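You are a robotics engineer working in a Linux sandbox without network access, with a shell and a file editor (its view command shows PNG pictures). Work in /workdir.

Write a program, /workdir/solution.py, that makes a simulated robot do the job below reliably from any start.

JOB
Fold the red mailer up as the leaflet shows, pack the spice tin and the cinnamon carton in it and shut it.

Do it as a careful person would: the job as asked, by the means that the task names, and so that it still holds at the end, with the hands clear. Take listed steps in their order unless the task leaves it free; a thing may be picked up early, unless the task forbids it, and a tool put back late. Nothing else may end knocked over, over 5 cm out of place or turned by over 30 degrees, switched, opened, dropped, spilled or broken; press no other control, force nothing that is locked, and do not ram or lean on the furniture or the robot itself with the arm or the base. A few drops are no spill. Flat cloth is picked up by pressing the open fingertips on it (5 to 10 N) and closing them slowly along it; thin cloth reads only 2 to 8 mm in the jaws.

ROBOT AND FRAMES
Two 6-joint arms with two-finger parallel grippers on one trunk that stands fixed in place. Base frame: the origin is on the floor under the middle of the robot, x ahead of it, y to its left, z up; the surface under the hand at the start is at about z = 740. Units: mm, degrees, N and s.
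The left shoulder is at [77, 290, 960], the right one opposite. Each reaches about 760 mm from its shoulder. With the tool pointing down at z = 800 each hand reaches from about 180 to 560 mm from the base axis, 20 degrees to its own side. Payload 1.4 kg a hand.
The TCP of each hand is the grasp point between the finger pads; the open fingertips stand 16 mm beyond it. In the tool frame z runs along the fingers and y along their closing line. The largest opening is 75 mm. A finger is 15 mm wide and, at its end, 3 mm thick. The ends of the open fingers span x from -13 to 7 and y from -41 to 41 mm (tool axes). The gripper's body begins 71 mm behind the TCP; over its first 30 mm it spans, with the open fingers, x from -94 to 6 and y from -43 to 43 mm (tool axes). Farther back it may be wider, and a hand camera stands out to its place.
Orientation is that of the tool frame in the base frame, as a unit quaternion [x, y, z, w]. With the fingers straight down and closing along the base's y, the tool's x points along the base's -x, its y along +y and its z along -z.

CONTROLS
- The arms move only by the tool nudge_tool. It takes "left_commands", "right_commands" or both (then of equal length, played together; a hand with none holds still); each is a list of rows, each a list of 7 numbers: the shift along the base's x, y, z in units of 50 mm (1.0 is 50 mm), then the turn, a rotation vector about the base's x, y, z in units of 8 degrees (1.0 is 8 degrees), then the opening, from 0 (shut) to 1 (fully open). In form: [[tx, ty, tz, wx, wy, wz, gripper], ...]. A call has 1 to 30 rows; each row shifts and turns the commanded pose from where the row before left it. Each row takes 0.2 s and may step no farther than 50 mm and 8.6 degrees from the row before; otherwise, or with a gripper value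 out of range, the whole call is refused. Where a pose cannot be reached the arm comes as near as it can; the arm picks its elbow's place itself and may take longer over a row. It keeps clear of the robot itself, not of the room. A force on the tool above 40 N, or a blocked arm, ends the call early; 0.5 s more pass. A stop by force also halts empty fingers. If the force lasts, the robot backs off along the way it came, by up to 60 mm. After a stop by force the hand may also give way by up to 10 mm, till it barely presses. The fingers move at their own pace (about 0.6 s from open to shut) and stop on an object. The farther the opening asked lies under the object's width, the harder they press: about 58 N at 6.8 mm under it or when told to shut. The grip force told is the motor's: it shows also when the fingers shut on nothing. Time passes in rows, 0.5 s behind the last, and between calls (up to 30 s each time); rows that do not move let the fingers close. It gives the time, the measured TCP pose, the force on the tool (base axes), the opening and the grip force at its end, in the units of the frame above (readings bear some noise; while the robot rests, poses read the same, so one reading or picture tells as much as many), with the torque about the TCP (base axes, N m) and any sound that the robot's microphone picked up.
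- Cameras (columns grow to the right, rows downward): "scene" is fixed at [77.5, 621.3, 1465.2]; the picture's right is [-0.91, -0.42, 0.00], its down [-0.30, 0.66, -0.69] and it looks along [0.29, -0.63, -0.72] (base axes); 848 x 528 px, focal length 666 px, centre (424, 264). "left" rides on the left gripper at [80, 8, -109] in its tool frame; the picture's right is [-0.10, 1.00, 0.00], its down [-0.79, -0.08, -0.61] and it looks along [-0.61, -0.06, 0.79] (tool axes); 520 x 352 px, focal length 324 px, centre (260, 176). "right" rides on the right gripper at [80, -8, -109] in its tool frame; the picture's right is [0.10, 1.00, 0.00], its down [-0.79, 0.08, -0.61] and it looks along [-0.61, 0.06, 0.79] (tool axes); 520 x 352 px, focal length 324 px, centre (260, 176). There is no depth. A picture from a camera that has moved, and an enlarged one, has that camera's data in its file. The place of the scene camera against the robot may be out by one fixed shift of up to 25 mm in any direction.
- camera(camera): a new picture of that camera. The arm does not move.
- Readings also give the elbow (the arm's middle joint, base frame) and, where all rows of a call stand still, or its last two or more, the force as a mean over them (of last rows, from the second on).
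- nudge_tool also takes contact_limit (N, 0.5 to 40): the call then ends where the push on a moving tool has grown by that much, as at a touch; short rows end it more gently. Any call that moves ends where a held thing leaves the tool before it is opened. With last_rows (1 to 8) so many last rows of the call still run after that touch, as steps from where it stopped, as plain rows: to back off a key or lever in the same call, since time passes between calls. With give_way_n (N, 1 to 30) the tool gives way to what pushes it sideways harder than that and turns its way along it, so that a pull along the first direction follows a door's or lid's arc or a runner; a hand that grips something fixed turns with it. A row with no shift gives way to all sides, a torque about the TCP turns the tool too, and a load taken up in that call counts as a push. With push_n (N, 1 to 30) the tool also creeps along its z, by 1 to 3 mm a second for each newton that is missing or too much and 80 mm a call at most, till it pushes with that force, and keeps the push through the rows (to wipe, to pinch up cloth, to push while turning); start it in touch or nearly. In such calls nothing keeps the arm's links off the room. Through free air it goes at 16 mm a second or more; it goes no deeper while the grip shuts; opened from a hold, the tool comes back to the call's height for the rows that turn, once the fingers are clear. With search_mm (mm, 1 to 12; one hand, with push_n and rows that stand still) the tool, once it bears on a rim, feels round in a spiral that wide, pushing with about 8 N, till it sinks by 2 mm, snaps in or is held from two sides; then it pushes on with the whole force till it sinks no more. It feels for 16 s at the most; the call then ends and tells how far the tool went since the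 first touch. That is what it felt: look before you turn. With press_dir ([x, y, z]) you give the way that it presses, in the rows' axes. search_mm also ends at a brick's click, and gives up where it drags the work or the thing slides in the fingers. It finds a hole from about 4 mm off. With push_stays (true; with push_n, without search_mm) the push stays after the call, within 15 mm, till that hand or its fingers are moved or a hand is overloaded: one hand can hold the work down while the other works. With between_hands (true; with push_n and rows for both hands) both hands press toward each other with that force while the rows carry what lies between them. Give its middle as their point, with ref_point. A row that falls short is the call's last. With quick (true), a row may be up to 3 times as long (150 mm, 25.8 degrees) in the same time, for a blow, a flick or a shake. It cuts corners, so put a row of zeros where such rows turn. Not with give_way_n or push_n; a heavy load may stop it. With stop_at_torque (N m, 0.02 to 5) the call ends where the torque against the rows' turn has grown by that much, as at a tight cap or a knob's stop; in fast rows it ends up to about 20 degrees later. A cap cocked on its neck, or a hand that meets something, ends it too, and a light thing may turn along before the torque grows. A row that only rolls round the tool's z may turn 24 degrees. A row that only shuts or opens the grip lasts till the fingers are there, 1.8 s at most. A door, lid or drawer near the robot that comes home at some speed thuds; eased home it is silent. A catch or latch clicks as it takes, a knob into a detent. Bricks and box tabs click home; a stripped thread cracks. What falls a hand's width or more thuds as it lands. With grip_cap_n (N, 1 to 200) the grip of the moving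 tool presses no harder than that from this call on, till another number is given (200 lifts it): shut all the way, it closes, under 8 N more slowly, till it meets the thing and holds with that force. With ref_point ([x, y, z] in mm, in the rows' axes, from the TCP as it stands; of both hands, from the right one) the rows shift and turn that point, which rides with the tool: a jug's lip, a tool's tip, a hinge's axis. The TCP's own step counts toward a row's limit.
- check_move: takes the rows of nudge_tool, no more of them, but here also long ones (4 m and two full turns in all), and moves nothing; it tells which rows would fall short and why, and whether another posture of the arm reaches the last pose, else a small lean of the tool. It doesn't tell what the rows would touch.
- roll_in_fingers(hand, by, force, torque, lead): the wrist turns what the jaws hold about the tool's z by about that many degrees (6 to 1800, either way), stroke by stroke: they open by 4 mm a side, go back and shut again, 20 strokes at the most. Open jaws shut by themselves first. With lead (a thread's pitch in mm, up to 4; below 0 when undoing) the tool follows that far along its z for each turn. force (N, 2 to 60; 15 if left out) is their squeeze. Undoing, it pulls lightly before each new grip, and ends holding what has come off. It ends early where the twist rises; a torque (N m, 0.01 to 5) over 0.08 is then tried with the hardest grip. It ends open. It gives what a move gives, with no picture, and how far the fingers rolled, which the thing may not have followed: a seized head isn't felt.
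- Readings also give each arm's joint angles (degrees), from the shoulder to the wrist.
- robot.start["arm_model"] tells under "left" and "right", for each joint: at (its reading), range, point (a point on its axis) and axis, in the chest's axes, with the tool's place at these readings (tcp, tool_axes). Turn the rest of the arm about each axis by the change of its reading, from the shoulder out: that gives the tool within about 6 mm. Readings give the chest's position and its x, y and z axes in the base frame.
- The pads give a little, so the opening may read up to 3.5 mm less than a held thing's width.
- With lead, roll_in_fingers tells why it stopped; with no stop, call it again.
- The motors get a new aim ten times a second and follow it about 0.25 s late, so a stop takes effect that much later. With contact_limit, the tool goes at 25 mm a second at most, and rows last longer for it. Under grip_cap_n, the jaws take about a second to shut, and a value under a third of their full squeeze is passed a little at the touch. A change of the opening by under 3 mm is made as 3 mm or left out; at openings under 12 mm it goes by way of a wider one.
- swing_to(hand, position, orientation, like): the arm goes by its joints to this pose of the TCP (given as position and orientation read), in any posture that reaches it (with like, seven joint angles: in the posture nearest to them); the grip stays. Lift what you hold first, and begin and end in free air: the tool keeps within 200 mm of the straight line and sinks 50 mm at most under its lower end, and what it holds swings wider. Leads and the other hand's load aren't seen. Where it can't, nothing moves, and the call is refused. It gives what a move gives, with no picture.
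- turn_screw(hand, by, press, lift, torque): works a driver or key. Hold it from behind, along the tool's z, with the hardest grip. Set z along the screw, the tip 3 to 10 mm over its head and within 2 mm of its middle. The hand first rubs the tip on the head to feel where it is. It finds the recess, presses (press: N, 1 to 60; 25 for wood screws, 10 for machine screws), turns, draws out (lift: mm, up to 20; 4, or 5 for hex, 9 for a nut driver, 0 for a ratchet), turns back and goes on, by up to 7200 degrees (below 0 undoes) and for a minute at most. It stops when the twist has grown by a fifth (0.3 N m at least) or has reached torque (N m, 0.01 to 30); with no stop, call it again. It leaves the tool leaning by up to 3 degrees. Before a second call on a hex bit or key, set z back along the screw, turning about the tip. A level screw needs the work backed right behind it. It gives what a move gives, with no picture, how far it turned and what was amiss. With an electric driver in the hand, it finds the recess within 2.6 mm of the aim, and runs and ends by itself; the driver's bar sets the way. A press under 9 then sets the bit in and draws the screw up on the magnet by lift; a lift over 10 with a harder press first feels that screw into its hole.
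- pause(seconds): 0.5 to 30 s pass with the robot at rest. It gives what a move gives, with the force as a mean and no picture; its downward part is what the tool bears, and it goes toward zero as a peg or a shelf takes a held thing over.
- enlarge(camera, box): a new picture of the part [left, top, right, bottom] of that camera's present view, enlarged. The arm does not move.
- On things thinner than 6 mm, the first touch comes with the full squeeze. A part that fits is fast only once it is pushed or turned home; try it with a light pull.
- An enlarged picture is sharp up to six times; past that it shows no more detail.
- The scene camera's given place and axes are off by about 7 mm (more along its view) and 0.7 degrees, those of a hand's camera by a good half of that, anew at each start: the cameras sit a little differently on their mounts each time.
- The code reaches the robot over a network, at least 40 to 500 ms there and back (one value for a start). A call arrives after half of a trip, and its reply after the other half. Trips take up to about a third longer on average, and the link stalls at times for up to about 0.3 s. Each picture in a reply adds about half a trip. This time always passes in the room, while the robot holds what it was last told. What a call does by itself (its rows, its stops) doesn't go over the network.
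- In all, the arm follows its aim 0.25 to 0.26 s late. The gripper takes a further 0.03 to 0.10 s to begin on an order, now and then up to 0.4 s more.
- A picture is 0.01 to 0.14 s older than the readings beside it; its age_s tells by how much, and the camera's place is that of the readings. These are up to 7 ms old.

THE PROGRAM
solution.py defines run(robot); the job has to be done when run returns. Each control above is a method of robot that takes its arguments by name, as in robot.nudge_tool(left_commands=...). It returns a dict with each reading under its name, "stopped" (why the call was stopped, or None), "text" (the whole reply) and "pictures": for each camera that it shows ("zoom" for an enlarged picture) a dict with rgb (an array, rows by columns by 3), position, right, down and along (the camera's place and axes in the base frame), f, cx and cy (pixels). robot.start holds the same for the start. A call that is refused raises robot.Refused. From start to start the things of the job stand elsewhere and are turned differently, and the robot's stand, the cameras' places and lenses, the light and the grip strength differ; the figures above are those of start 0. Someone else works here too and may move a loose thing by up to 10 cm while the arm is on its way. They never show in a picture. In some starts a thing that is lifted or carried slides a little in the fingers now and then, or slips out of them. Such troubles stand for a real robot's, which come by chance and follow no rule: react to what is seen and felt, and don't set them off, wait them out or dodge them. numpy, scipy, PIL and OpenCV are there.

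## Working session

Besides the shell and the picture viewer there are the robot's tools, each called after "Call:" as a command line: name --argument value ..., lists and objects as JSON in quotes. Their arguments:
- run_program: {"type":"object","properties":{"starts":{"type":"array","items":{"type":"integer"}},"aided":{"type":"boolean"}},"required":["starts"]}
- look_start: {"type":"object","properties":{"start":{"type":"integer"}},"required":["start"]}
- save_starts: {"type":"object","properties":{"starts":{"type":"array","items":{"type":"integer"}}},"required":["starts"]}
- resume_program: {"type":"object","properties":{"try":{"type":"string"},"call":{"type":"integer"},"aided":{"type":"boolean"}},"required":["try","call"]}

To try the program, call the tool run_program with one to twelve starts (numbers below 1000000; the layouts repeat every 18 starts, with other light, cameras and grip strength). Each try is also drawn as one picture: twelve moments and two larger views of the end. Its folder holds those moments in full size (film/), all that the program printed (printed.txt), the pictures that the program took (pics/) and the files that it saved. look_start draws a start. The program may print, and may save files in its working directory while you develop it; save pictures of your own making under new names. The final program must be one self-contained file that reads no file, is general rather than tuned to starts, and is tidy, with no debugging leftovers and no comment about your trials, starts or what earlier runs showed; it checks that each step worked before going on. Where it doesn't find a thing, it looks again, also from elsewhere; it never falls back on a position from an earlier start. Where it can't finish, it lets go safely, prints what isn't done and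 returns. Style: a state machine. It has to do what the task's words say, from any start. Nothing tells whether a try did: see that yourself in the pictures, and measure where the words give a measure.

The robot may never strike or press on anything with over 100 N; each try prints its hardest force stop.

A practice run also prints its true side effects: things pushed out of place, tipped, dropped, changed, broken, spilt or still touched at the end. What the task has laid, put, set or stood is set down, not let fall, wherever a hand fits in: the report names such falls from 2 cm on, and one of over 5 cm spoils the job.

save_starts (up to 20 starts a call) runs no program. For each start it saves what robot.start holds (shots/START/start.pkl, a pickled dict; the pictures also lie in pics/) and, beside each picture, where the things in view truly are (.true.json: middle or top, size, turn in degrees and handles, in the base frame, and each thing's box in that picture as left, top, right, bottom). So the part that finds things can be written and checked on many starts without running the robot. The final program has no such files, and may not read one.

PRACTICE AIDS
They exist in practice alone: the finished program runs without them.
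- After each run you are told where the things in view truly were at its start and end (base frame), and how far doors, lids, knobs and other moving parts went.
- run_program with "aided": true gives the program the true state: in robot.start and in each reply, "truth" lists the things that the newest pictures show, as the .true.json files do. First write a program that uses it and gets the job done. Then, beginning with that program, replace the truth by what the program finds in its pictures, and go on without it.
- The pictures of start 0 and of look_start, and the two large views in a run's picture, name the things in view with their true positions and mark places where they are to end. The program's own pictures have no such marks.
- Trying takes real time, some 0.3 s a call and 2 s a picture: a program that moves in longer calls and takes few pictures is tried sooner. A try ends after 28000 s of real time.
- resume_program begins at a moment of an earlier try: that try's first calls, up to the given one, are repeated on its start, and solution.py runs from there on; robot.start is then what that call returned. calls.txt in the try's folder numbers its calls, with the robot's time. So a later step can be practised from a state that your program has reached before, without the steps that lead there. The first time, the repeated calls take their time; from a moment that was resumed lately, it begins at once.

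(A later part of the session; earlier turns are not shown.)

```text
start 242: the program ran to its end; ended at 921 s after 424 calls; force stops 0; side effects: none; picture: runs/101_start242/film.png
truly, at the start (base frame, mm): red mailer middle [352.0, -23.0, 741.0], turned -55.0 degrees; spice tin middle [304.0, 250.0, 750.0], turned -39.0 degrees; red mailer inside top [355.0, -21.0, 743.0], turned -55.0 degrees; cinnamon carton middle [360.0, -345.0, 750.0], turned -44.0 degrees; red mailer left outer wall middle [277.0, 84.0, 741.0], turned to -0.0 degrees (shut 90.0, open 0.0); red mailer left back ear middle [356.0, 128.0, 741.0], turned to 0.0 degrees (shut 90.0, open 0.0); red mailer left wall top middle [256.0, 114.0, 741.0], turned to 0.0 degrees (shut 90.0, open 0.0); red mailer left inner wall middle [236.0, 143.0, 741.0], turned to 0.0 degrees (shut 90.0, open 0.0); red mailer back wall middle [427.0, 30.0, 741.0], turned to -0.0 degrees (shut 90.0, open 0.0); red mailer left front ear middle [209.0, 25.0, 741.0], turned to -0.0 degrees (shut 90.0, open 0.0); red mailer left lid wing middle [437.0, 173.0, 741.0], turned to 0.0 degrees (shut 90.0, open 0.0); red mailer front wall middle [277.0, -75.0, 741.0], turned to 0.0 degrees (shut 90.0, open 0.0); red mailer lid middle [501.0, 81.0, 741.0], turned to -0.0 degrees (shut 90.0, open 0.0); red mailer right back ear middle [496.0, -70.0, 741.0], turned to 0.0 degrees (shut 90.0, open 0.0); red mailer right outer wall middle [427.0, -130.0, 741.0], turned to -0.0 degrees (shut 90.0, open 0.0); red mailer tuck flap middle [571.0, 131.0, 741.0], turned to -0.0 degrees (shut 90.0, open 0.0)
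truly, at the end (base frame, mm): red mailer left wall top middle [374.0, 100.0, 807.0], turned to 89.5 degrees (shut 90.0, open 0.0); red mailer right wall top middle [364.0, -90.0, 807.0], turned to 89.6 degrees (shut 90.0, open 0.0); red mailer left lid wing middle [374.0, 90.0, 780.0], turned to 95.3 degrees (shut 90.0, open 0.0); red mailer left outer wall middle [374.0, 104.0, 774.0], turned to 89.6 degrees (shut 90.0, open 0.0); red mailer left inner wall middle [374.0, 97.0, 775.0], turned to 89.9 degrees (shut 90.0, open 0.0); red mailer right lid wing middle [365.0, -79.0, 780.0], turned to 95.0 degrees (shut 90.0, open 0.0); red mailer right outer wall middle [364.0, -93.0, 774.0], turned to 89.6 degrees (shut 90.0, open 0.0); red mailer right inner wall middle [364.0, -86.0, 775.0], turned to 89.8 degrees (shut 90.0, open 0.0); red mailer lid middle [369.0, 5.0, 804.0], turned to 91.0 degrees (shut 90.0, open 0.0); red mailer back wall middle [427.0, 2.0, 774.0], turned to 91.2 degrees (shut 90.0, open 0.0); red mailer tuck flap middle [313.0, 8.0, 773.0], turned to 88.7 degrees (shut 90.0, open 0.0); red mailer front wall middle [310.0, 8.0, 774.0], turned to 89.2 degrees (shut 90.0, open 0.0); leaflet middle [781.0, -50.0, 873.0], turned -90.0 degrees
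truly, parts that move: red mailer left outer wall turns from 90 (shut) to 0 (open) degrees: -0 at the start, -0 to 90.4 on the way, 89.6 at the end; red mailer left back ear turns from 90 (shut) to 0 (open) degrees: 0 at the start, -18.4 to 152.9 on the way, 89.5 at the end; red mailer left wall top turns from 90 (shut) to 0 (open) degrees: 0 at the start, 0 to 98.4 on the way, 89.5 at the end; red mailer left inner wall turns from 90 (shut) to 0 (open) degrees: 0 at the start, -0.1 to 109.2 on the way, 89.9 at the end; red mailer back wall turns from 90 (shut) to 0 (open) degrees: -0 at the start, -0.1 to 145.1 on the way, 91.2 at the end; red mailer left front ear turns from 90 (shut) to 0 (open) degrees: -0 at the start, -0 to 155.3 on the way, 89.5 at the end; red mailer left lid wing turns from 90 (shut) to 0 (open) degrees: 0 at the start, -2 to 165.8 on the way, 95.3 at the end; red mailer front wall turns from 90 (shut) to 0 (open) degrees: 0 at the start, 0 to 103.3 on the way, 89.2 at the end
Could not clear the way to the bench: a move ended early: stopped in row 5 (left hand): the held thing left the tool; the commanded pose is now the measured one
Could not clear the way to the bench: the spice tin is not in the jaws
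Could not clear the way to the bench: a move ended early: stopped in row 4 (left hand): the held thing left the tool; the commanded pose is now the measured one
The mailer is folded, packed and shut.

start 243: the program ran to its end; ended at 784 s after 373 calls; force stops 0; side effects: none; picture: runs/101_start243/film.png
truly, at the start (base frame, mm): red mailer middle [291.0, 43.0, 741.0], turned -97.0 degrees; spice tin middle [266.0, 325.0, 750.0], turned 164.0 degrees; red mailer inside top [295.0, 42.0, 743.0], turned -97.0 degrees; cinnamon carton middle [524.0, -256.0, 750.0], turned -109.0 degrees; red mailer left wall top middle [312.0, 209.0, 741.0], turned to 0.0 degrees (shut 90.0, open 0.0); red mailer right back ear middle [365.0, -89.0, 741.0], turned to 0.0 degrees (shut 90.0, open 0.0); red mailer left inner wall middle [316.0, 244.0, 741.0], turned to 0.0 degrees (shut 90.0, open 0.0); red mailer right outer wall middle [274.0, -87.0, 741.0], turned to -0.0 degrees (shut 90.0, open 0.0); red mailer left outer wall middle [307.0, 173.0, 741.0], turned to -0.0 degrees (shut 90.0, open 0.0); red mailer right wall top middle [270.0, -123.0, 741.0], turned to 0.0 degrees (shut 90.0, open 0.0); red mailer left back ear middle [395.0, 152.0, 741.0], turned to 0.0 degrees (shut 90.0, open 0.0); red mailer right inner wall middle [265.0, -158.0, 741.0], turned to 0.0 degrees (shut 90.0, open 0.0); red mailer left front ear middle [217.0, 175.0, 741.0], turned to -0.0 degrees (shut 90.0, open 0.0); red mailer right lid wing middle [457.0, -90.0, 741.0], turned to 0.0 degrees (shut 90.0, open 0.0); red mailer back wall middle [382.0, 31.0, 741.0], turned to -0.0 degrees (shut 90.0, open 0.0); red mailer left lid wing middle [485.0, 130.0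, 741.0], turned to 0.0 degrees (shut 90.0, open 0.0)
truly, at the end (base frame, mm): red mailer left wall top middle [425.0, 78.0, 807.0], turned to 89.0 degrees (shut 90.0, open 0.0); red mailer right wall top middle [421.0, -113.0, 807.0], turned to 89.7 degrees (shut 90.0, open 0.0); red mailer left lid wing middle [426.0, 67.0, 780.0], turned to 95.4 degrees (shut 90.0, open 0.0); red mailer right lid wing middle [422.0, -101.0, 780.0], turned to 97.2 degrees (shut 90.0, open 0.0); red mailer left outer wall middle [426.0, 81.0, 774.0], turned to 89.6 degrees (shut 90.0, open 0.0); red mailer right outer wall middle [421.0, -116.0, 774.0], turned to 89.6 degrees (shut 90.0, open 0.0); red mailer left inner wall middle [425.0, 74.0, 775.0], turned to 90.3 degrees (shut 90.0, open 0.0); red mailer right inner wall middle [421.0, -109.0, 775.0], turned to 89.7 degrees (shut 90.0, open 0.0); red mailer lid middle [424.0, -17.0, 804.0], turned to 91.1 degrees (shut 90.0, open 0.0); red mailer back wall middle [482.0, -19.0, 774.0], turned to 91.2 degrees (shut 90.0, open 0.0); red mailer tuck flap middle [367.0, -16.0, 773.0], turned to 88.5 degrees (shut 90.0, open 0.0); red mailer front wall middle [364.0, -16.0, 774.0], turned to 89.2 degrees (shut 90.0, open 0.0); leaflet middle [731.0, 0.0, 873.0], turned -90.0 degrees
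truly, parts that move: red mailer left wall top turns from 90 (shut) to 0 (open) degrees: 0 at the start, -0.6 to 99.2 on the way, 89 at the end; red mailer right back ear turns from 90 (shut) to 0 (open) degrees: 0 at the start, -34 to 166.4 on the way, 89.5 at the end; red mailer left inner wall turns from 90 (shut) to 0 (open) degrees: 0 at the start, 0 to 108.4 on the way, 90.3 at the end; red mailer right outer wall turns from 90 (shut) to 0 (open) degrees: -0 at the start, -0 to 90.4 on the way, 89.6 at the end; red mailer left outer wall turns from 90 (shut) to 0 (open) degrees: -0 at the start, -0.1 to 90.4 on the way, 89.6 at the end; red mailer right wall top turns from 90 (shut) to 0 (open) degrees: 0 at the start, 0 to 99.2 on the way, 89.7 at the end; red mailer left back ear turns from 90 (shut) to 0 (open) degrees: 0 at the start, -36.1 to 156.5 on the way, 89.5 at the end; red mailer right inner wall turns from 90 (shut) to 0 (open) degrees: 0 at the start, 0 to 108.9 on the way, 89.7 at the end
The mailer is folded, packed and shut.

start 244: the program ran to its end; ended at 858 s after 423 calls; force stops 1, the hardest at 40 N; side effects: none; picture: runs/101_start244/film.png
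truly, at the start (base frame, mm): red mailer middle [279.0, -103.0, 741.0], turned -58.0 degrees; spice tin middle [295.0, 206.0, 750.0], turned -59.0 degrees; red mailer inside top [282.0, -101.0, 743.0], turned -58.0 degrees; cinnamon carton middle [358.0, -394.0, 750.0], turned 128.0 degrees; red mailer right front ear middle [267.0, -253.0, 741.0], turned to -0.0 degrees (shut 90.0, open 0.0); red mailer left back ear middle [290.0, 48.0, 741.0], turned to 0.0 degrees (shut 90.0, open 0.0); red mailer left outer wall middle [209.0, 8.0, 741.0], turned to -0.0 degrees (shut 90.0, open 0.0); red mailer right outer wall middle [348.0, -213.0, 741.0], turned to -0.0 degrees (shut 90.0, open 0.0); red mailer right wall top middle [368.0, -244.0, 741.0], turned to 0.0 degrees (shut 90.0, open 0.0); red mailer left wall top middle [189.0, 38.0, 741.0], turned to 0.0 degrees (shut 90.0, open 0.0); red mailer right inner wall middle [386.0, -274.0, 741.0], turned to 0.0 degrees (shut 90.0, open 0.0); red mailer back wall middle [356.0, -54.0, 741.0], turned to -0.0 degrees (shut 90.0, open 0.0); red mailer left inner wall middle [171.0, 68.0, 741.0], turned to 0.0 degrees (shut 90.0, open 0.0); red mailer left lid wing middle [373.0, 88.0, 741.0], turned to 0.0 degrees (shut 90.0, open 0.0); red mailer front wall middle [201.0, -151.0, 741.0], turned to 0.0 degrees (shut 90.0, open 0.0); red mailer left front ear middle [138.0, -48.0, 741.0], turned to -0.0 degrees (shut 90.0, open 0.0)
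truly, at the end (base frame, mm): red mailer left wall top middle [374.0, 84.0, 807.0], turned to 89.5 degrees (shut 90.0, open 0.0); red mailer right wall top middle [367.0, -106.0, 806.0], turned to 90.4 degrees (shut 90.0, open 0.0); red mailer left lid wing middle [375.0, 74.0, 780.0], turned to 94.1 degrees (shut 90.0, open 0.0); red mailer left outer wall middle [374.0, 87.0, 774.0], turned to 89.6 degrees (shut 90.0, open 0.0); red mailer left inner wall middle [374.0, 80.0, 775.0], turned to 89.8 degrees (shut 90.0, open 0.0); red mailer right lid wing middle [368.0, -96.0, 780.0], turned to 94.7 degrees (shut 90.0, open 0.0); red mailer right outer wall middle [367.0, -110.0, 774.0], turned to 89.6 degrees (shut 90.0, open 0.0); red mailer right inner wall middle [367.0, -103.0, 774.0], turned to 88.9 degrees (shut 90.0, open 0.0); red mailer lid middle [371.0, -11.0, 804.0], turned to 91.1 degrees (shut 90.0, open 0.0); red mailer back wall middle [429.0, -14.0, 774.0], turned to 91.2 degrees (shut 90.0, open 0.0); red mailer tuck flap middle [314.0, -9.0, 773.0], turned to 88.5 degrees (shut 90.0, open 0.0); red mailer front wall middle [311.0, -9.0, 774.0], turned to 89.2 degrees (shut 90.0, open 0.0); leaflet middle [731.0, -100.0, 873.0], turned -90.0 degrees
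truly, parts that move: red mailer right front ear turns from 90 (shut) to 0 (open) degrees: -0 at the start, -2.1 to 157.7 on the way, 89.5 at the end; red mailer left back ear turns from 90 (shut) to 0 (open) degrees: 0 at the start, -36.1 to 147.9 on the way, 89.5 at the end; red mailer left outer wall turns from 90 (shut) to 0 (open) degrees: -0 at the start, -0.3 to 90.4 on the way, 89.6 at the end; red mailer right outer wall turns from 90 (shut) to 0 (open) degrees: -0 at the start, -0 to 90.4 on the way, 89.6 at the end; red mailer right wall top turns from 90 (shut) to 0 (open) degrees: 0 at the start, 0 to 99.6 on the way, 90.4 at the end; red mailer left wall top turns from 90 (shut) to 0 (open) degrees: 0 at the start, -0.6 to 98.5 on the way, 89.5 at the end; red mailer right inner wall turns from 90 (shut) to 0 (open) degrees: 0 at the start, 0 to 106.3 on the way, 88.9 at the end; red mailer back wall turns from 90 (shut) to 0 (open) degrees: -0 at the start, -0.1 to 150 on the way, 91.2 at the end
Could not raise the back wall: a move ended early: stopped in row 8 (right hand): the force on the tool passed its limit at 40 N (the readings are from after the stop); the commanded pose is now the measured one
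Could not pack the cinnamon carton: a finger came down on the cinnamon carton
The mailer is folded, packed and shut.

start 245: the program ran to its end; ended at 906 s after 404 calls; force stops 0; side effects: none; picture: runs/101_start245/film.png
truly, at the start (base frame, mm): red mailer middle [355.0, 100.0, 741.0], turned -99.0 degrees; spice tin middle [597.0, 327.0, 750.0], turned 117.0 degrees; red mailer inside top [359.0, 100.0, 743.0], turned -99.0 degrees; cinnamon carton middle [456.0, -301.0, 750.0], turned 80.0 degrees; red mailer right inner wall middle [322.0, -99.0, 741.0], turned to 0.0 degrees (shut 90.0, open 0.0); red mailer right wall top middle [328.0, -64.0, 741.0], turned to 0.0 degrees (shut 90.0, open 0.0); red mailer right outer wall middle [334.0, -29.0, 741.0], turned to -0.0 degrees (shut 90.0, open 0.0); red mailer right front ear middle [247.0, -5.0, 741.0], turned to -0.0 degrees (shut 90.0, open 0.0); red mailer right back ear middle [425.0, -34.0, 741.0], turned to 0.0 degrees (shut 90.0, open 0.0); red mailer right lid wing middle [517.0, -39.0, 741.0], turned to 0.0 degrees (shut 90.0, open 0.0); red mailer front wall middle [265.0, 115.0, 741.0], turned to 0.0 degrees (shut 90.0, open 0.0); red mailer back wall middle [446.0, 86.0, 741.0], turned to -0.0 degrees (shut 90.0, open 0.0); red mailer left inner wall middle [388.0, 300.0, 741.0], turned to 0.0 degrees (shut 90.0, open 0.0); red mailer left front ear middle [286.0, 235.0, 741.0], turned to -0.0 degrees (shut 90.0, open 0.0); red mailer left wall top middle [382.0, 265.0, 741.0], turned to 0.0 degrees (shut 90.0, open 0.0); red mailer lid middle [534.0, 71.0, 741.0], turned to -0.0 degrees (shut 90.0, open 0.0)
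truly, at the end (base frame, mm): red mailer left wall top middle [383.0, 84.0, 807.0], turned to 88.3 degrees (shut 90.0, open 0.0); red mailer right wall top middle [369.0, -106.0, 807.0], turned to 90.1 degrees (shut 90.0, open 0.0); red mailer left lid wing middle [383.0, 73.0, 780.0], turned to 95.4 degrees (shut 90.0, open 0.0); red mailer left outer wall middle [384.0, 87.0, 774.0], turned to 89.6 degrees (shut 90.0, open 0.0); red mailer left inner wall middle [383.0, 80.0, 775.0], turned to 91.0 degrees (shut 90.0, open 0.0); red mailer right lid wing middle [371.0, -96.0, 780.0], turned to 95.3 degrees (shut 90.0, open 0.0); red mailer right outer wall middle [369.0, -110.0, 774.0], turned to 89.6 degrees (shut 90.0, open 0.0); red mailer right inner wall middle [369.0, -102.0, 775.0], turned to 89.3 degrees (shut 90.0, open 0.0); red mailer lid middle [376.0, -11.0, 804.0], turned to 91.1 degrees (shut 90.0, open 0.0); red mailer back wall middle [434.0, -16.0, 774.0], turned to 91.2 degrees (shut 90.0, open 0.0); red mailer tuck flap middle [320.0, -7.0, 773.0], turned to 89.1 degrees (shut 90.0, open 0.0); red mailer front wall middle [317.0, -7.0, 774.0], turned to 89.2 degrees (shut 90.0, open 0.0); leaflet middle [778.0, 120.0, 873.0], turned -89.0 degrees
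truly, parts that move: red mailer right inner wall turns from 90 (shut) to 0 (open) degrees: 0 at the start, 0 to 106.9 on the way, 89.3 at the end; red mailer right wall top turns from 90 (shut) to 0 (open) degrees: 0 at the start, -0.6 to 99.5 on the way, 90.1 at the end; red mailer right outer wall turns from 90 (shut) to 0 (open) degrees: -0 at the start, -0 to 90.4 on the way, 89.6 at the end; red mailer right front ear turns from 90 (shut) to 0 (open) degrees: -0 at the start, -0 to 150.3 on the way, 89.5 at the end; red mailer right back ear turns from 90 (shut) to 0 (open) degrees: 0 at the start, -25.1 to 146.3 on the way, 89.5 at the end; red mailer right lid wing turns from 90 (shut) to 0 (open) degrees: 0 at the start, 0 to 165 on the way, 95.3 at the end; red mailer front wall turns from 90 (shut) to 0 (open) degrees: 0 at the start, 0 to 103.5 on the way, 89.2 at the end; red mailer back wall turns from 90 (shut) to 0 (open) degrees: -0 at the start, -0.1 to 146.7 on the way, 91.2 at the end
Could not clear the way to the bench: the cinnamon carton is not in the jaws
The mailer is folded, packed and shut.

start 246: the program ran to its end; ended at 765 s after 377 calls; force stops 2, the hardest at 44 N; side effects: none; picture: runs/101_start246/film.png
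truly, at the start (base frame, mm): red mailer middle [424.0, 91.0, 741.0], turned -72.0 degrees; spice tin middle [533.0, 431.0, 750.0], turned -173.0 degrees; red mailer inside top [427.0, 92.0, 743.0], turned -72.0 degrees; cinnamon carton middle [651.0, -188.0, 750.0], turned -6.0 degrees; red mailer left inner wall middle [360.0, 282.0, 741.0], turned to 0.0 degrees (shut 90.0, open 0.0); red mailer left wall top middle [371.0, 249.0, 741.0], turned to 0.0 degrees (shut 90.0, open 0.0); red mailer left outer wall middle [382.0, 215.0, 741.0], turned to -0.0 degrees (shut 90.0, open 0.0); red mailer right inner wall middle [487.0, -101.0, 741.0], turned to 0.0 degrees (shut 90.0, open 0.0); red mailer left back ear middle [471.0, 234.0, 741.0], turned to 0.0 degrees (shut 90.0, open 0.0); red mailer left front ear middle [300.0, 177.0, 741.0], turned to -0.0 degrees (shut 90.0, open 0.0)
truly, at the end (base frame, mm): red mailer left wall top middle [399.0, 83.0, 807.0], turned to 89.5 degrees (shut 90.0, open 0.0); red mailer right wall top middle [393.0, -107.0, 806.0], turned to 91.5 degrees (shut 90.0, open 0.0); red mailer left lid wing middle [399.0, 73.0, 780.0], turned to 95.1 degrees (shut 90.0, open 0.0); red mailer right lid wing middle [394.0, -97.0, 780.0], turned to 94.8 degrees (shut 90.0, open 0.0); red mailer right outer wall middle [393.0, -111.0, 774.0], turned to 89.6 degrees (shut 90.0, open 0.0); red mailer left outer wall middle [399.0, 86.0, 774.0], turned to 89.6 degrees (shut 90.0, open 0.0); red mailer left inner wall middle [399.0, 79.0, 775.0], turned to 89.9 degrees (shut 90.0, open 0.0); red mailer right inner wall middle [393.0, -104.0, 774.0], turned to 87.9 degrees (shut 90.0, open 0.0); red mailer lid middle [396.0, -12.0, 804.0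], turned to 91.2 degrees (shut 90.0, open 0.0); red mailer back wall middle [454.0, -14.0, 774.0], turned to 91.1 degrees (shut 90.0, open 0.0); red mailer tuck flap middle [340.0, -10.0, 773.0], turned to 88.5 degrees (shut 90.0, open 0.0); red mailer front wall middle [337.0, -10.0, 774.0], turned to 89.2 degrees (shut 90.0, open 0.0)
truly, parts that move: red mailer left inner wall turns from 90 (shut) to 0 (open) degrees: 0 at the start, -0.1 to 110.4 on the way, 89.9 at the end; red mailer left wall top turns from 90 (shut) to 0 (open) degrees: 0 at the start, 0 to 99.4 on the way, 89.5 at the end; red mailer left outer wall turns from 90 (shut) to 0 (open) degrees: -0 at the start, -0 to 90.4 on the way, 89.6 at the end; red mailer right inner wall turns from 90 (shut) to 0 (open) degrees: 0 at the start, 0 to 106 on the way, 87.9 at the end; red mailer left back ear turns from 90 (shut) to 0 (open) degrees: 0 at the start, -31.9 to 149.6 on the way, 89.5 at the end; red mailer left front ear turns from 90 (shut) to 0 (open) degrees: -0 at the start, -0 to 158.6 on the way, 89.5 at the end; red mailer front wall turns from 90 (shut) to 0 (open) degrees: 0 at the start, 0 to 103.3 on the way, 89.2 at the end; red mailer right front ear turns from 90 (shut) to 0 (open) degrees: -0 at the start, -0 to 155.7 on the way, 89.5 at the end
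Could not raise the front wall: a move ended early: stopped in row 4 (left hand): the force on the tool passed its limit at 44 N (the readings are from after the stop); the commanded pose is now the measured one
The mailer is folded, packed and shut.

start 247: the program ran to its end; ended at 807 s after 382 calls; force stops 1, the hardest at 40 N; side effects: none; picture: runs/101_start247/film.png
truly, at the start (base frame, mm): red mailer middle [464.0, 43.0, 741.0], turned -102.0 degrees; spice tin middle [570.0, 367.0, 750.0], turned 35.0 degrees; red mailer inside top [468.0, 42.0, 743.0], turned -102.0 degrees; cinnamon carton middle [623.0, -241.0, 750.0], turned -68.0 degrees; red mailer left front ear middle [401.0, 180.0, 741.0], turned to -0.0 degrees (shut 90.0, open 0.0); red mailer front wall middle [375.0, 62.0, 741.0], turned to 0.0 degrees (shut 90.0, open 0.0); red mailer left outer wall middle [491.0, 171.0, 741.0], turned to -0.0 degrees (shut 90.0, open 0.0); red mailer left wall top middle [499.0, 206.0, 741.0], turned to 0.0 degrees (shut 90.0, open 0.0); red mailer left inner wall middle [506.0, 240.0, 741.0], turned to 0.0 degrees (shut 90.0, open 0.0); red mailer left back ear middle [578.0, 143.0, 741.0], turned to 0.0 degrees (shut 90.0, open 0.0); red mailer right front ear middle [351.0, -57.0, 741.0], turned to -0.0 degrees (shut 90.0, open 0.0); red mailer back wall middle [554.0, 24.0, 741.0], turned to -0.0 degrees (shut 90.0, open 0.0); red mailer right outer wall middle [437.0, -85.0, 741.0], turned to -0.0 degrees (shut 90.0, open 0.0); red mailer right wall top middle [430.0, -121.0, 741.0], turned to 0.0 degrees (shut 90.0, open 0.0); red mailer left lid wing middle [665.0, 114.0, 741.0], turned to 0.0 degrees (shut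 90.0, open 0.0); red mailer right back ear middle [527.0, -95.0, 741.0], turned to 0.0 degrees (shut 90.0, open 0.0)
truly, at the end (base frame, mm): red mailer left wall top middle [396.0, 96.0, 807.0], turned to 89.2 degrees (shut 90.0, open 0.0); red mailer right wall top middle [391.0, -94.0, 807.0], turned to 89.5 degrees (shut 90.0, open 0.0); red mailer left lid wing middle [397.0, 86.0, 780.0], turned to 94.3 degrees (shut 90.0, open 0.0); red mailer right lid wing middle [392.0, -84.0, 780.0], turned to 95.4 degrees (shut 90.0, open 0.0); red mailer left outer wall middle [396.0, 99.0, 774.0], turned to 89.6 degrees (shut 90.0, open 0.0); red mailer right outer wall middle [390.0, -98.0, 774.0], turned to 89.6 degrees (shut 90.0, open 0.0); red mailer left inner wall middle [396.0, 92.0, 775.0], turned to 90.2 degrees (shut 90.0, open 0.0); red mailer right inner wall middle [391.0, -90.0, 775.0], turned to 89.8 degrees (shut 90.0, open 0.0); red mailer lid middle [394.0, 1.0, 804.0], turned to 91.1 degrees (shut 90.0, open 0.0); red mailer back wall middle [452.0, -1.0, 774.0], turned to 91.2 degrees (shut 90.0, open 0.0); red mailer tuck flap middle [337.0, 3.0, 773.0], turned to 88.5 degrees (shut 90.0, open 0.0); red mailer front wall middle [334.0, 3.0, 774.0], turned to 89.2 degrees (shut 90.0, open 0.0)
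truly, parts that move: red mailer left front ear turns from 90 (shut) to 0 (open) degrees: -0 at the start, -0 to 160.8 on the way, 89.5 at the end; red mailer front wall turns from 90 (shut) to 0 (open) degrees: 0 at the start, 0 to 103.6 on the way, 89.2 at the end; red mailer left outer wall turns from 90 (shut) to 0 (open) degrees: -0 at the start, -0 to 90.4 on the way, 89.6 at the end; red mailer left wall top turns from 90 (shut) to 0 (open) degrees: 0 at the start, 0 to 97.8 on the way, 89.2 at the end; red mailer left inner wall turns from 90 (shut) to 0 (open) degrees: 0 at the start, 0 to 108 on the way, 90.2 at the end; red mailer left back ear turns from 90 (shut) to 0 (open) degrees: 0 at the start, -31.3 to 146.3 on the way, 89.5 at the end; red mailer right front ear turns from 90 (shut) to 0 (open) degrees: -0 at the start, -0 to 155 on the way, 89.5 at the end; red mailer back wall turns from 90 (shut) to 0 (open) degrees: -0 at the start, -0.1 to 149.4 on the way, 91.2 at the end
Could not pack the spice tin: the spice tin is not in the jaws
The mailer is folded, packed and shut.
```

```bash
cd /workdir && cmp solution.py /tmp/final_101.py && echo same && wc -l solution.py && ls runs | tail -15 && grep -n -i -E "truth|debug|\.save\(|imwrite|open\(|start [0-9]|trial" solution.py | head -20
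```

```text
same
2042 solution.py
100_start233
100_start234
100_start235
101_start236
101_start237
101_start238
101_start239
101_start240
101_start241
101_start242
101_start243
101_start244
101_start245
101_start246
101_start247
```

View /workdir/runs/101_start242/film.png

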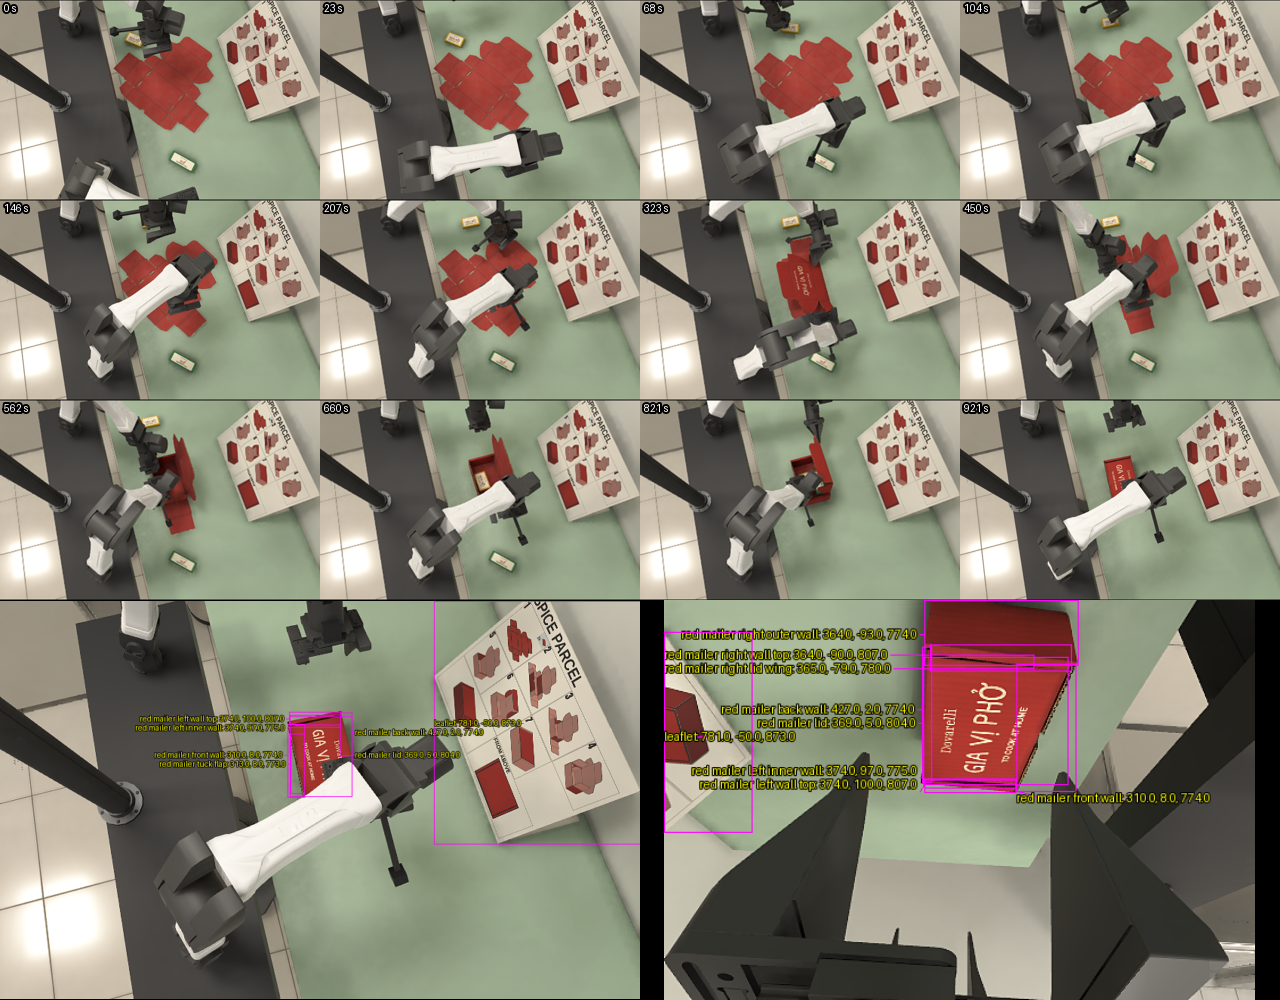

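```bash
cd /workdir && ls runs/101_start242 && cat runs/101_start242/printed.txt | head -60; for d in runs/101_start*; do echo "== $d"; cat $d/printed.txt | head -30; done | head -200
```

```text
calls.txt
film
film.png
pics
printed.txt
solution.py
Could not clear the way to the bench: a move ended early: stopped in row 5 (left hand): the held thing left the tool; the commanded pose is now the measured one
Could not clear the way to the bench: the spice tin is not in the jaws
Could not clear the way to the bench: a move ended early: stopped in row 4 (left hand): the held thing left the tool; the commanded pose is now the measured one
The mailer is folded, packed and shut.
== runs/101_start236
The mailer is folded, packed and shut.
== runs/101_start237
Could not clear the way to the bench: a finger came down on the spice tin
The mailer is folded, packed and shut.
== runs/101_start238
The mailer is folded, packed and shut.
== runs/101_start239
The mailer is folded, packed and shut.
== runs/101_start240
Could not pack the cinnamon carton: a finger came down on the cinnamon carton
The mailer is folded, packed and shut.
== runs/101_start241
The mailer is folded, packed and shut.
== runs/101_start242
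Could not clear the way to the bench: a move ended early: stopped in row 5 (left hand): the held thing left the tool; the commanded pose is now the measured one
Could not clear the way to the bench: the spice tin is not in the jaws
Could not clear the way to the bench: a move ended early: stopped in row 4 (left hand): the held thing left the tool; the commanded pose is now the measured one
The mailer is folded, packed and shut.
== runs/101_start243
The mailer is folded, packed and shut.
== runs/101_start244
Could not raise the back wall: a move ended early: stopped in row 8 (right hand): the force on the tool passed its limit at 40 N (the readings are from after the stop); the commanded pose is now the measured one
Could not pack the cinnamon carton: a finger came down on the cinnamon carton
The mailer is folded, packed and shut.
== runs/101_start245
Could not clear the way to the bench: the cinnamon carton is not in the jaws
The mailer is folded, packed and shut.
== runs/101_start246
Could not raise the front wall: a move ended early: stopped in row 4 (left hand): the force on the tool passed its limit at 44 N (the readings are from after the stop); the commanded pose is now the measured one
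The mailer is folded, packed and shut.
== runs/101_start247
Could not pack the spice tin: the spice tin is not in the jaws
The mailer is folded, packed and shut.
```

```bash
cd /workdir && sed -n 1,70p solution.py && echo ...... && tail -90 solution.py && python3 -m py_compile solution.py && echo compiled
```

```text
"""Folds the flat red mailer into a box, packs the spice tin and the cinnamon carton in it and shuts it.

A model of the mailer's panels is fitted to the pictures; one filter keeps the mailer's place, its crease angles and the
arms' errors. The soft arms exert a force by aiming beyond where they are to be. `Job` is the state machine.
"""

import copy
import re
from collections import Counter
from functools import partial

import cv2
import numpy as np
from scipy.optimize import least_squares
from scipy.spatial.transform import Rotation

# ---------------------------------------------------------------- geometry (mm, degrees)

X, Y, Z = np.eye(3)
TABLE = 740.0
HANDS = ("left", "right")
SIGN = {"left": 1, "right": -1}
OTHER = {"left": "right", "right": "left"}


def vec(*values):
    return np.array(values, float)


def unit(v):
    return np.asarray(v, float) / np.linalg.norm(v)


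def sin(degrees):
    return np.sin(np.radians(degrees))


def cos(degrees):
    return np.cos(np.radians(degrees))


def rot(axis, degrees):
    return cv2.Rodrigues(np.asarray(axis, float) * np.radians(degrees))[0]


def turn_between(a, b):
    """Rotation vector, in degrees, that turns pose a into pose b."""
    return Rotation.from_matrix(b[:3, :3] @ a[:3, :3].T).as_rotvec(degrees=True)


def pose(position=(0, 0, 0), rotation=np.eye(3)):
    T = np.eye(4)
    T[:3, :3], T[:3, 3] = rotation, position
    return T


def inv(T):
    return pose(-T[:3, 3] @ T[:3, :3], T[:3, :3].T)


def apply(T, points):
    return np.asarray(points, float) @ T[:3, :3].T + T[:3, 3]


def about(point, axis, degrees):
    R = rot(axis, degrees)
    return pose(point - R @ point, R)


def twist(six):
......
                extra = np.clip(extra + 0.2 * rig.lag(hand), -4, 4)
        for lid in np.maximum((52, 60, 68), first):
            for _ in range(5):
                follow(lid, 117, extra + down(newtons))
                short = lid - lid_under_finger()
                newtons = np.clip(newtons + short / 3, 0, 11)
                if short < 3:
                    break
        self.belief.expect_place(self.belief.place + given()[:3, 3], 5, 2)
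        path = rig.path(hand)
        for lid, forward, opening in ((71, 24, 46), (74, 14, 60), (77, 2, OPEN)):
            path.to(self.at(hand, lid_press(lid, 82, forward, opening)), step=5, turn=4, grip=opening, push=down(5))
        self.braced(path)
        self.bear_on_lid(hand, 82)
        rig.run(self.go(holder, *backing[::-1]))
        self.look_at_lid(lid=(88, 20, 92), tuck=(90, 48, 120))
        return None if self.angle("lid") > 62 else "tuck_in"

    def press_lid(self):
        """Presses the lid down again for as long as it does not stay shut."""
        hand, first = "left", self.angle("lid")
        if first >= 85.5:
            require(self.angle("tuck") > 76, "the tuck flap hangs outside the front wall")
            return None
        self.rig.run(self.go(hand, *[raised(lid_press(min(first, 84), 64), height) for height in (50, 8)], grip=OPEN))
        self.bear_on_lid(hand, 64)
        self.look_at_lid(lid=(90, 20, 92), tuck=(90, 48, 120))
        return "press_lid" if self.angle("lid") > 62 else "tuck_in"

    # ------------------------------------------------------------ the machine

    def clear_hands(self):
        """Sets down what is carried and draws both hands away, last the one that holds the mailer."""
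        hands = sorted(HANDS, key=lambda side: side == self.holder)
        for action in (self.put_back, *[partial(self.let_go, hand) for hand in hands]):
            try:
                action()
            except (Snag, self.rig.robot.Refused) as snag:
                print("Could not let go as planned:", snag)
        self.holder = self.load = None

    def recover(self):
        """Takes the hands away and measures anew where the mailer is and how far its loose panels are folded."""
        done = list(STEPS).index
        stage, loose = done(self.state), {}
        if done("prise_wing") <= stage <= done("lean_back"):
            loose.update({"back": (0, 100), "lid": (-32, 32), self.worker + " wing": (-24, 60)})
        if done("raise_front") <= stage <= done("left_wall"):
            loose.update({"front": (0, 96), "back": (12, 96)})
        if self.state in ("left_wall", "right_wall"):
            loose.update({self.state.replace("wall", "outer"): (0, 92)})
        if done("fold_tuck") <= stage:
            loose.update({"lid": (-20, 92), "tuck": (0, 120)})
        self.clear_hands()
        self.find_mailer(**{crease: (self.angle(crease), *span) for crease, span in loose.items()})
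        if self.angle("back") < 28 and not self.creased:
            return "clear_way" if stage else "survey"
        if self.is_at(BENCH, 80, 25):
            self.look_over()
        if self.state == "tuck_in" and self.angle("lid") > 62:
            return "press_lid"
        return "centre" if self.state == "raise_back" else self.state

    def step(self):
        """Runs the present state, or first recovers from a snag in it, and gives the next; None at the end."""
        later = iter(list(STEPS)[list(STEPS).index(self.state) + 1:])
        try:
            self.visits[self.state] += not self.snagged
            following = self.recover() if self.snagged else getattr(self, self.state)() or next(later, None)
            self.snagged = False
            return following
        except (Snag, self.rig.robot.Refused) as snag:
            print(f"Could not {STEPS[self.state]}: {snag}")
            self.snagged, self.snags = True, self.snags + 1
            return self.state

    def work(self):
        try:
            while self.state:
                require(self.visits[self.state] < MOST_VISITS and self.snags < MOST_SNAGS,
                        f"too many tries to {STEPS[self.state]}")
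                self.state = self.step()
            print("The mailer is folded, packed and shut.")
        except Exception as reason:
            print(f"Stopped: {reason}. Not done:", ", ".join(list(STEPS.values())[list(STEPS).index(self.state):]))
            self.clear_hands()


def run(robot):
    Job(robot).work()
compiled
```

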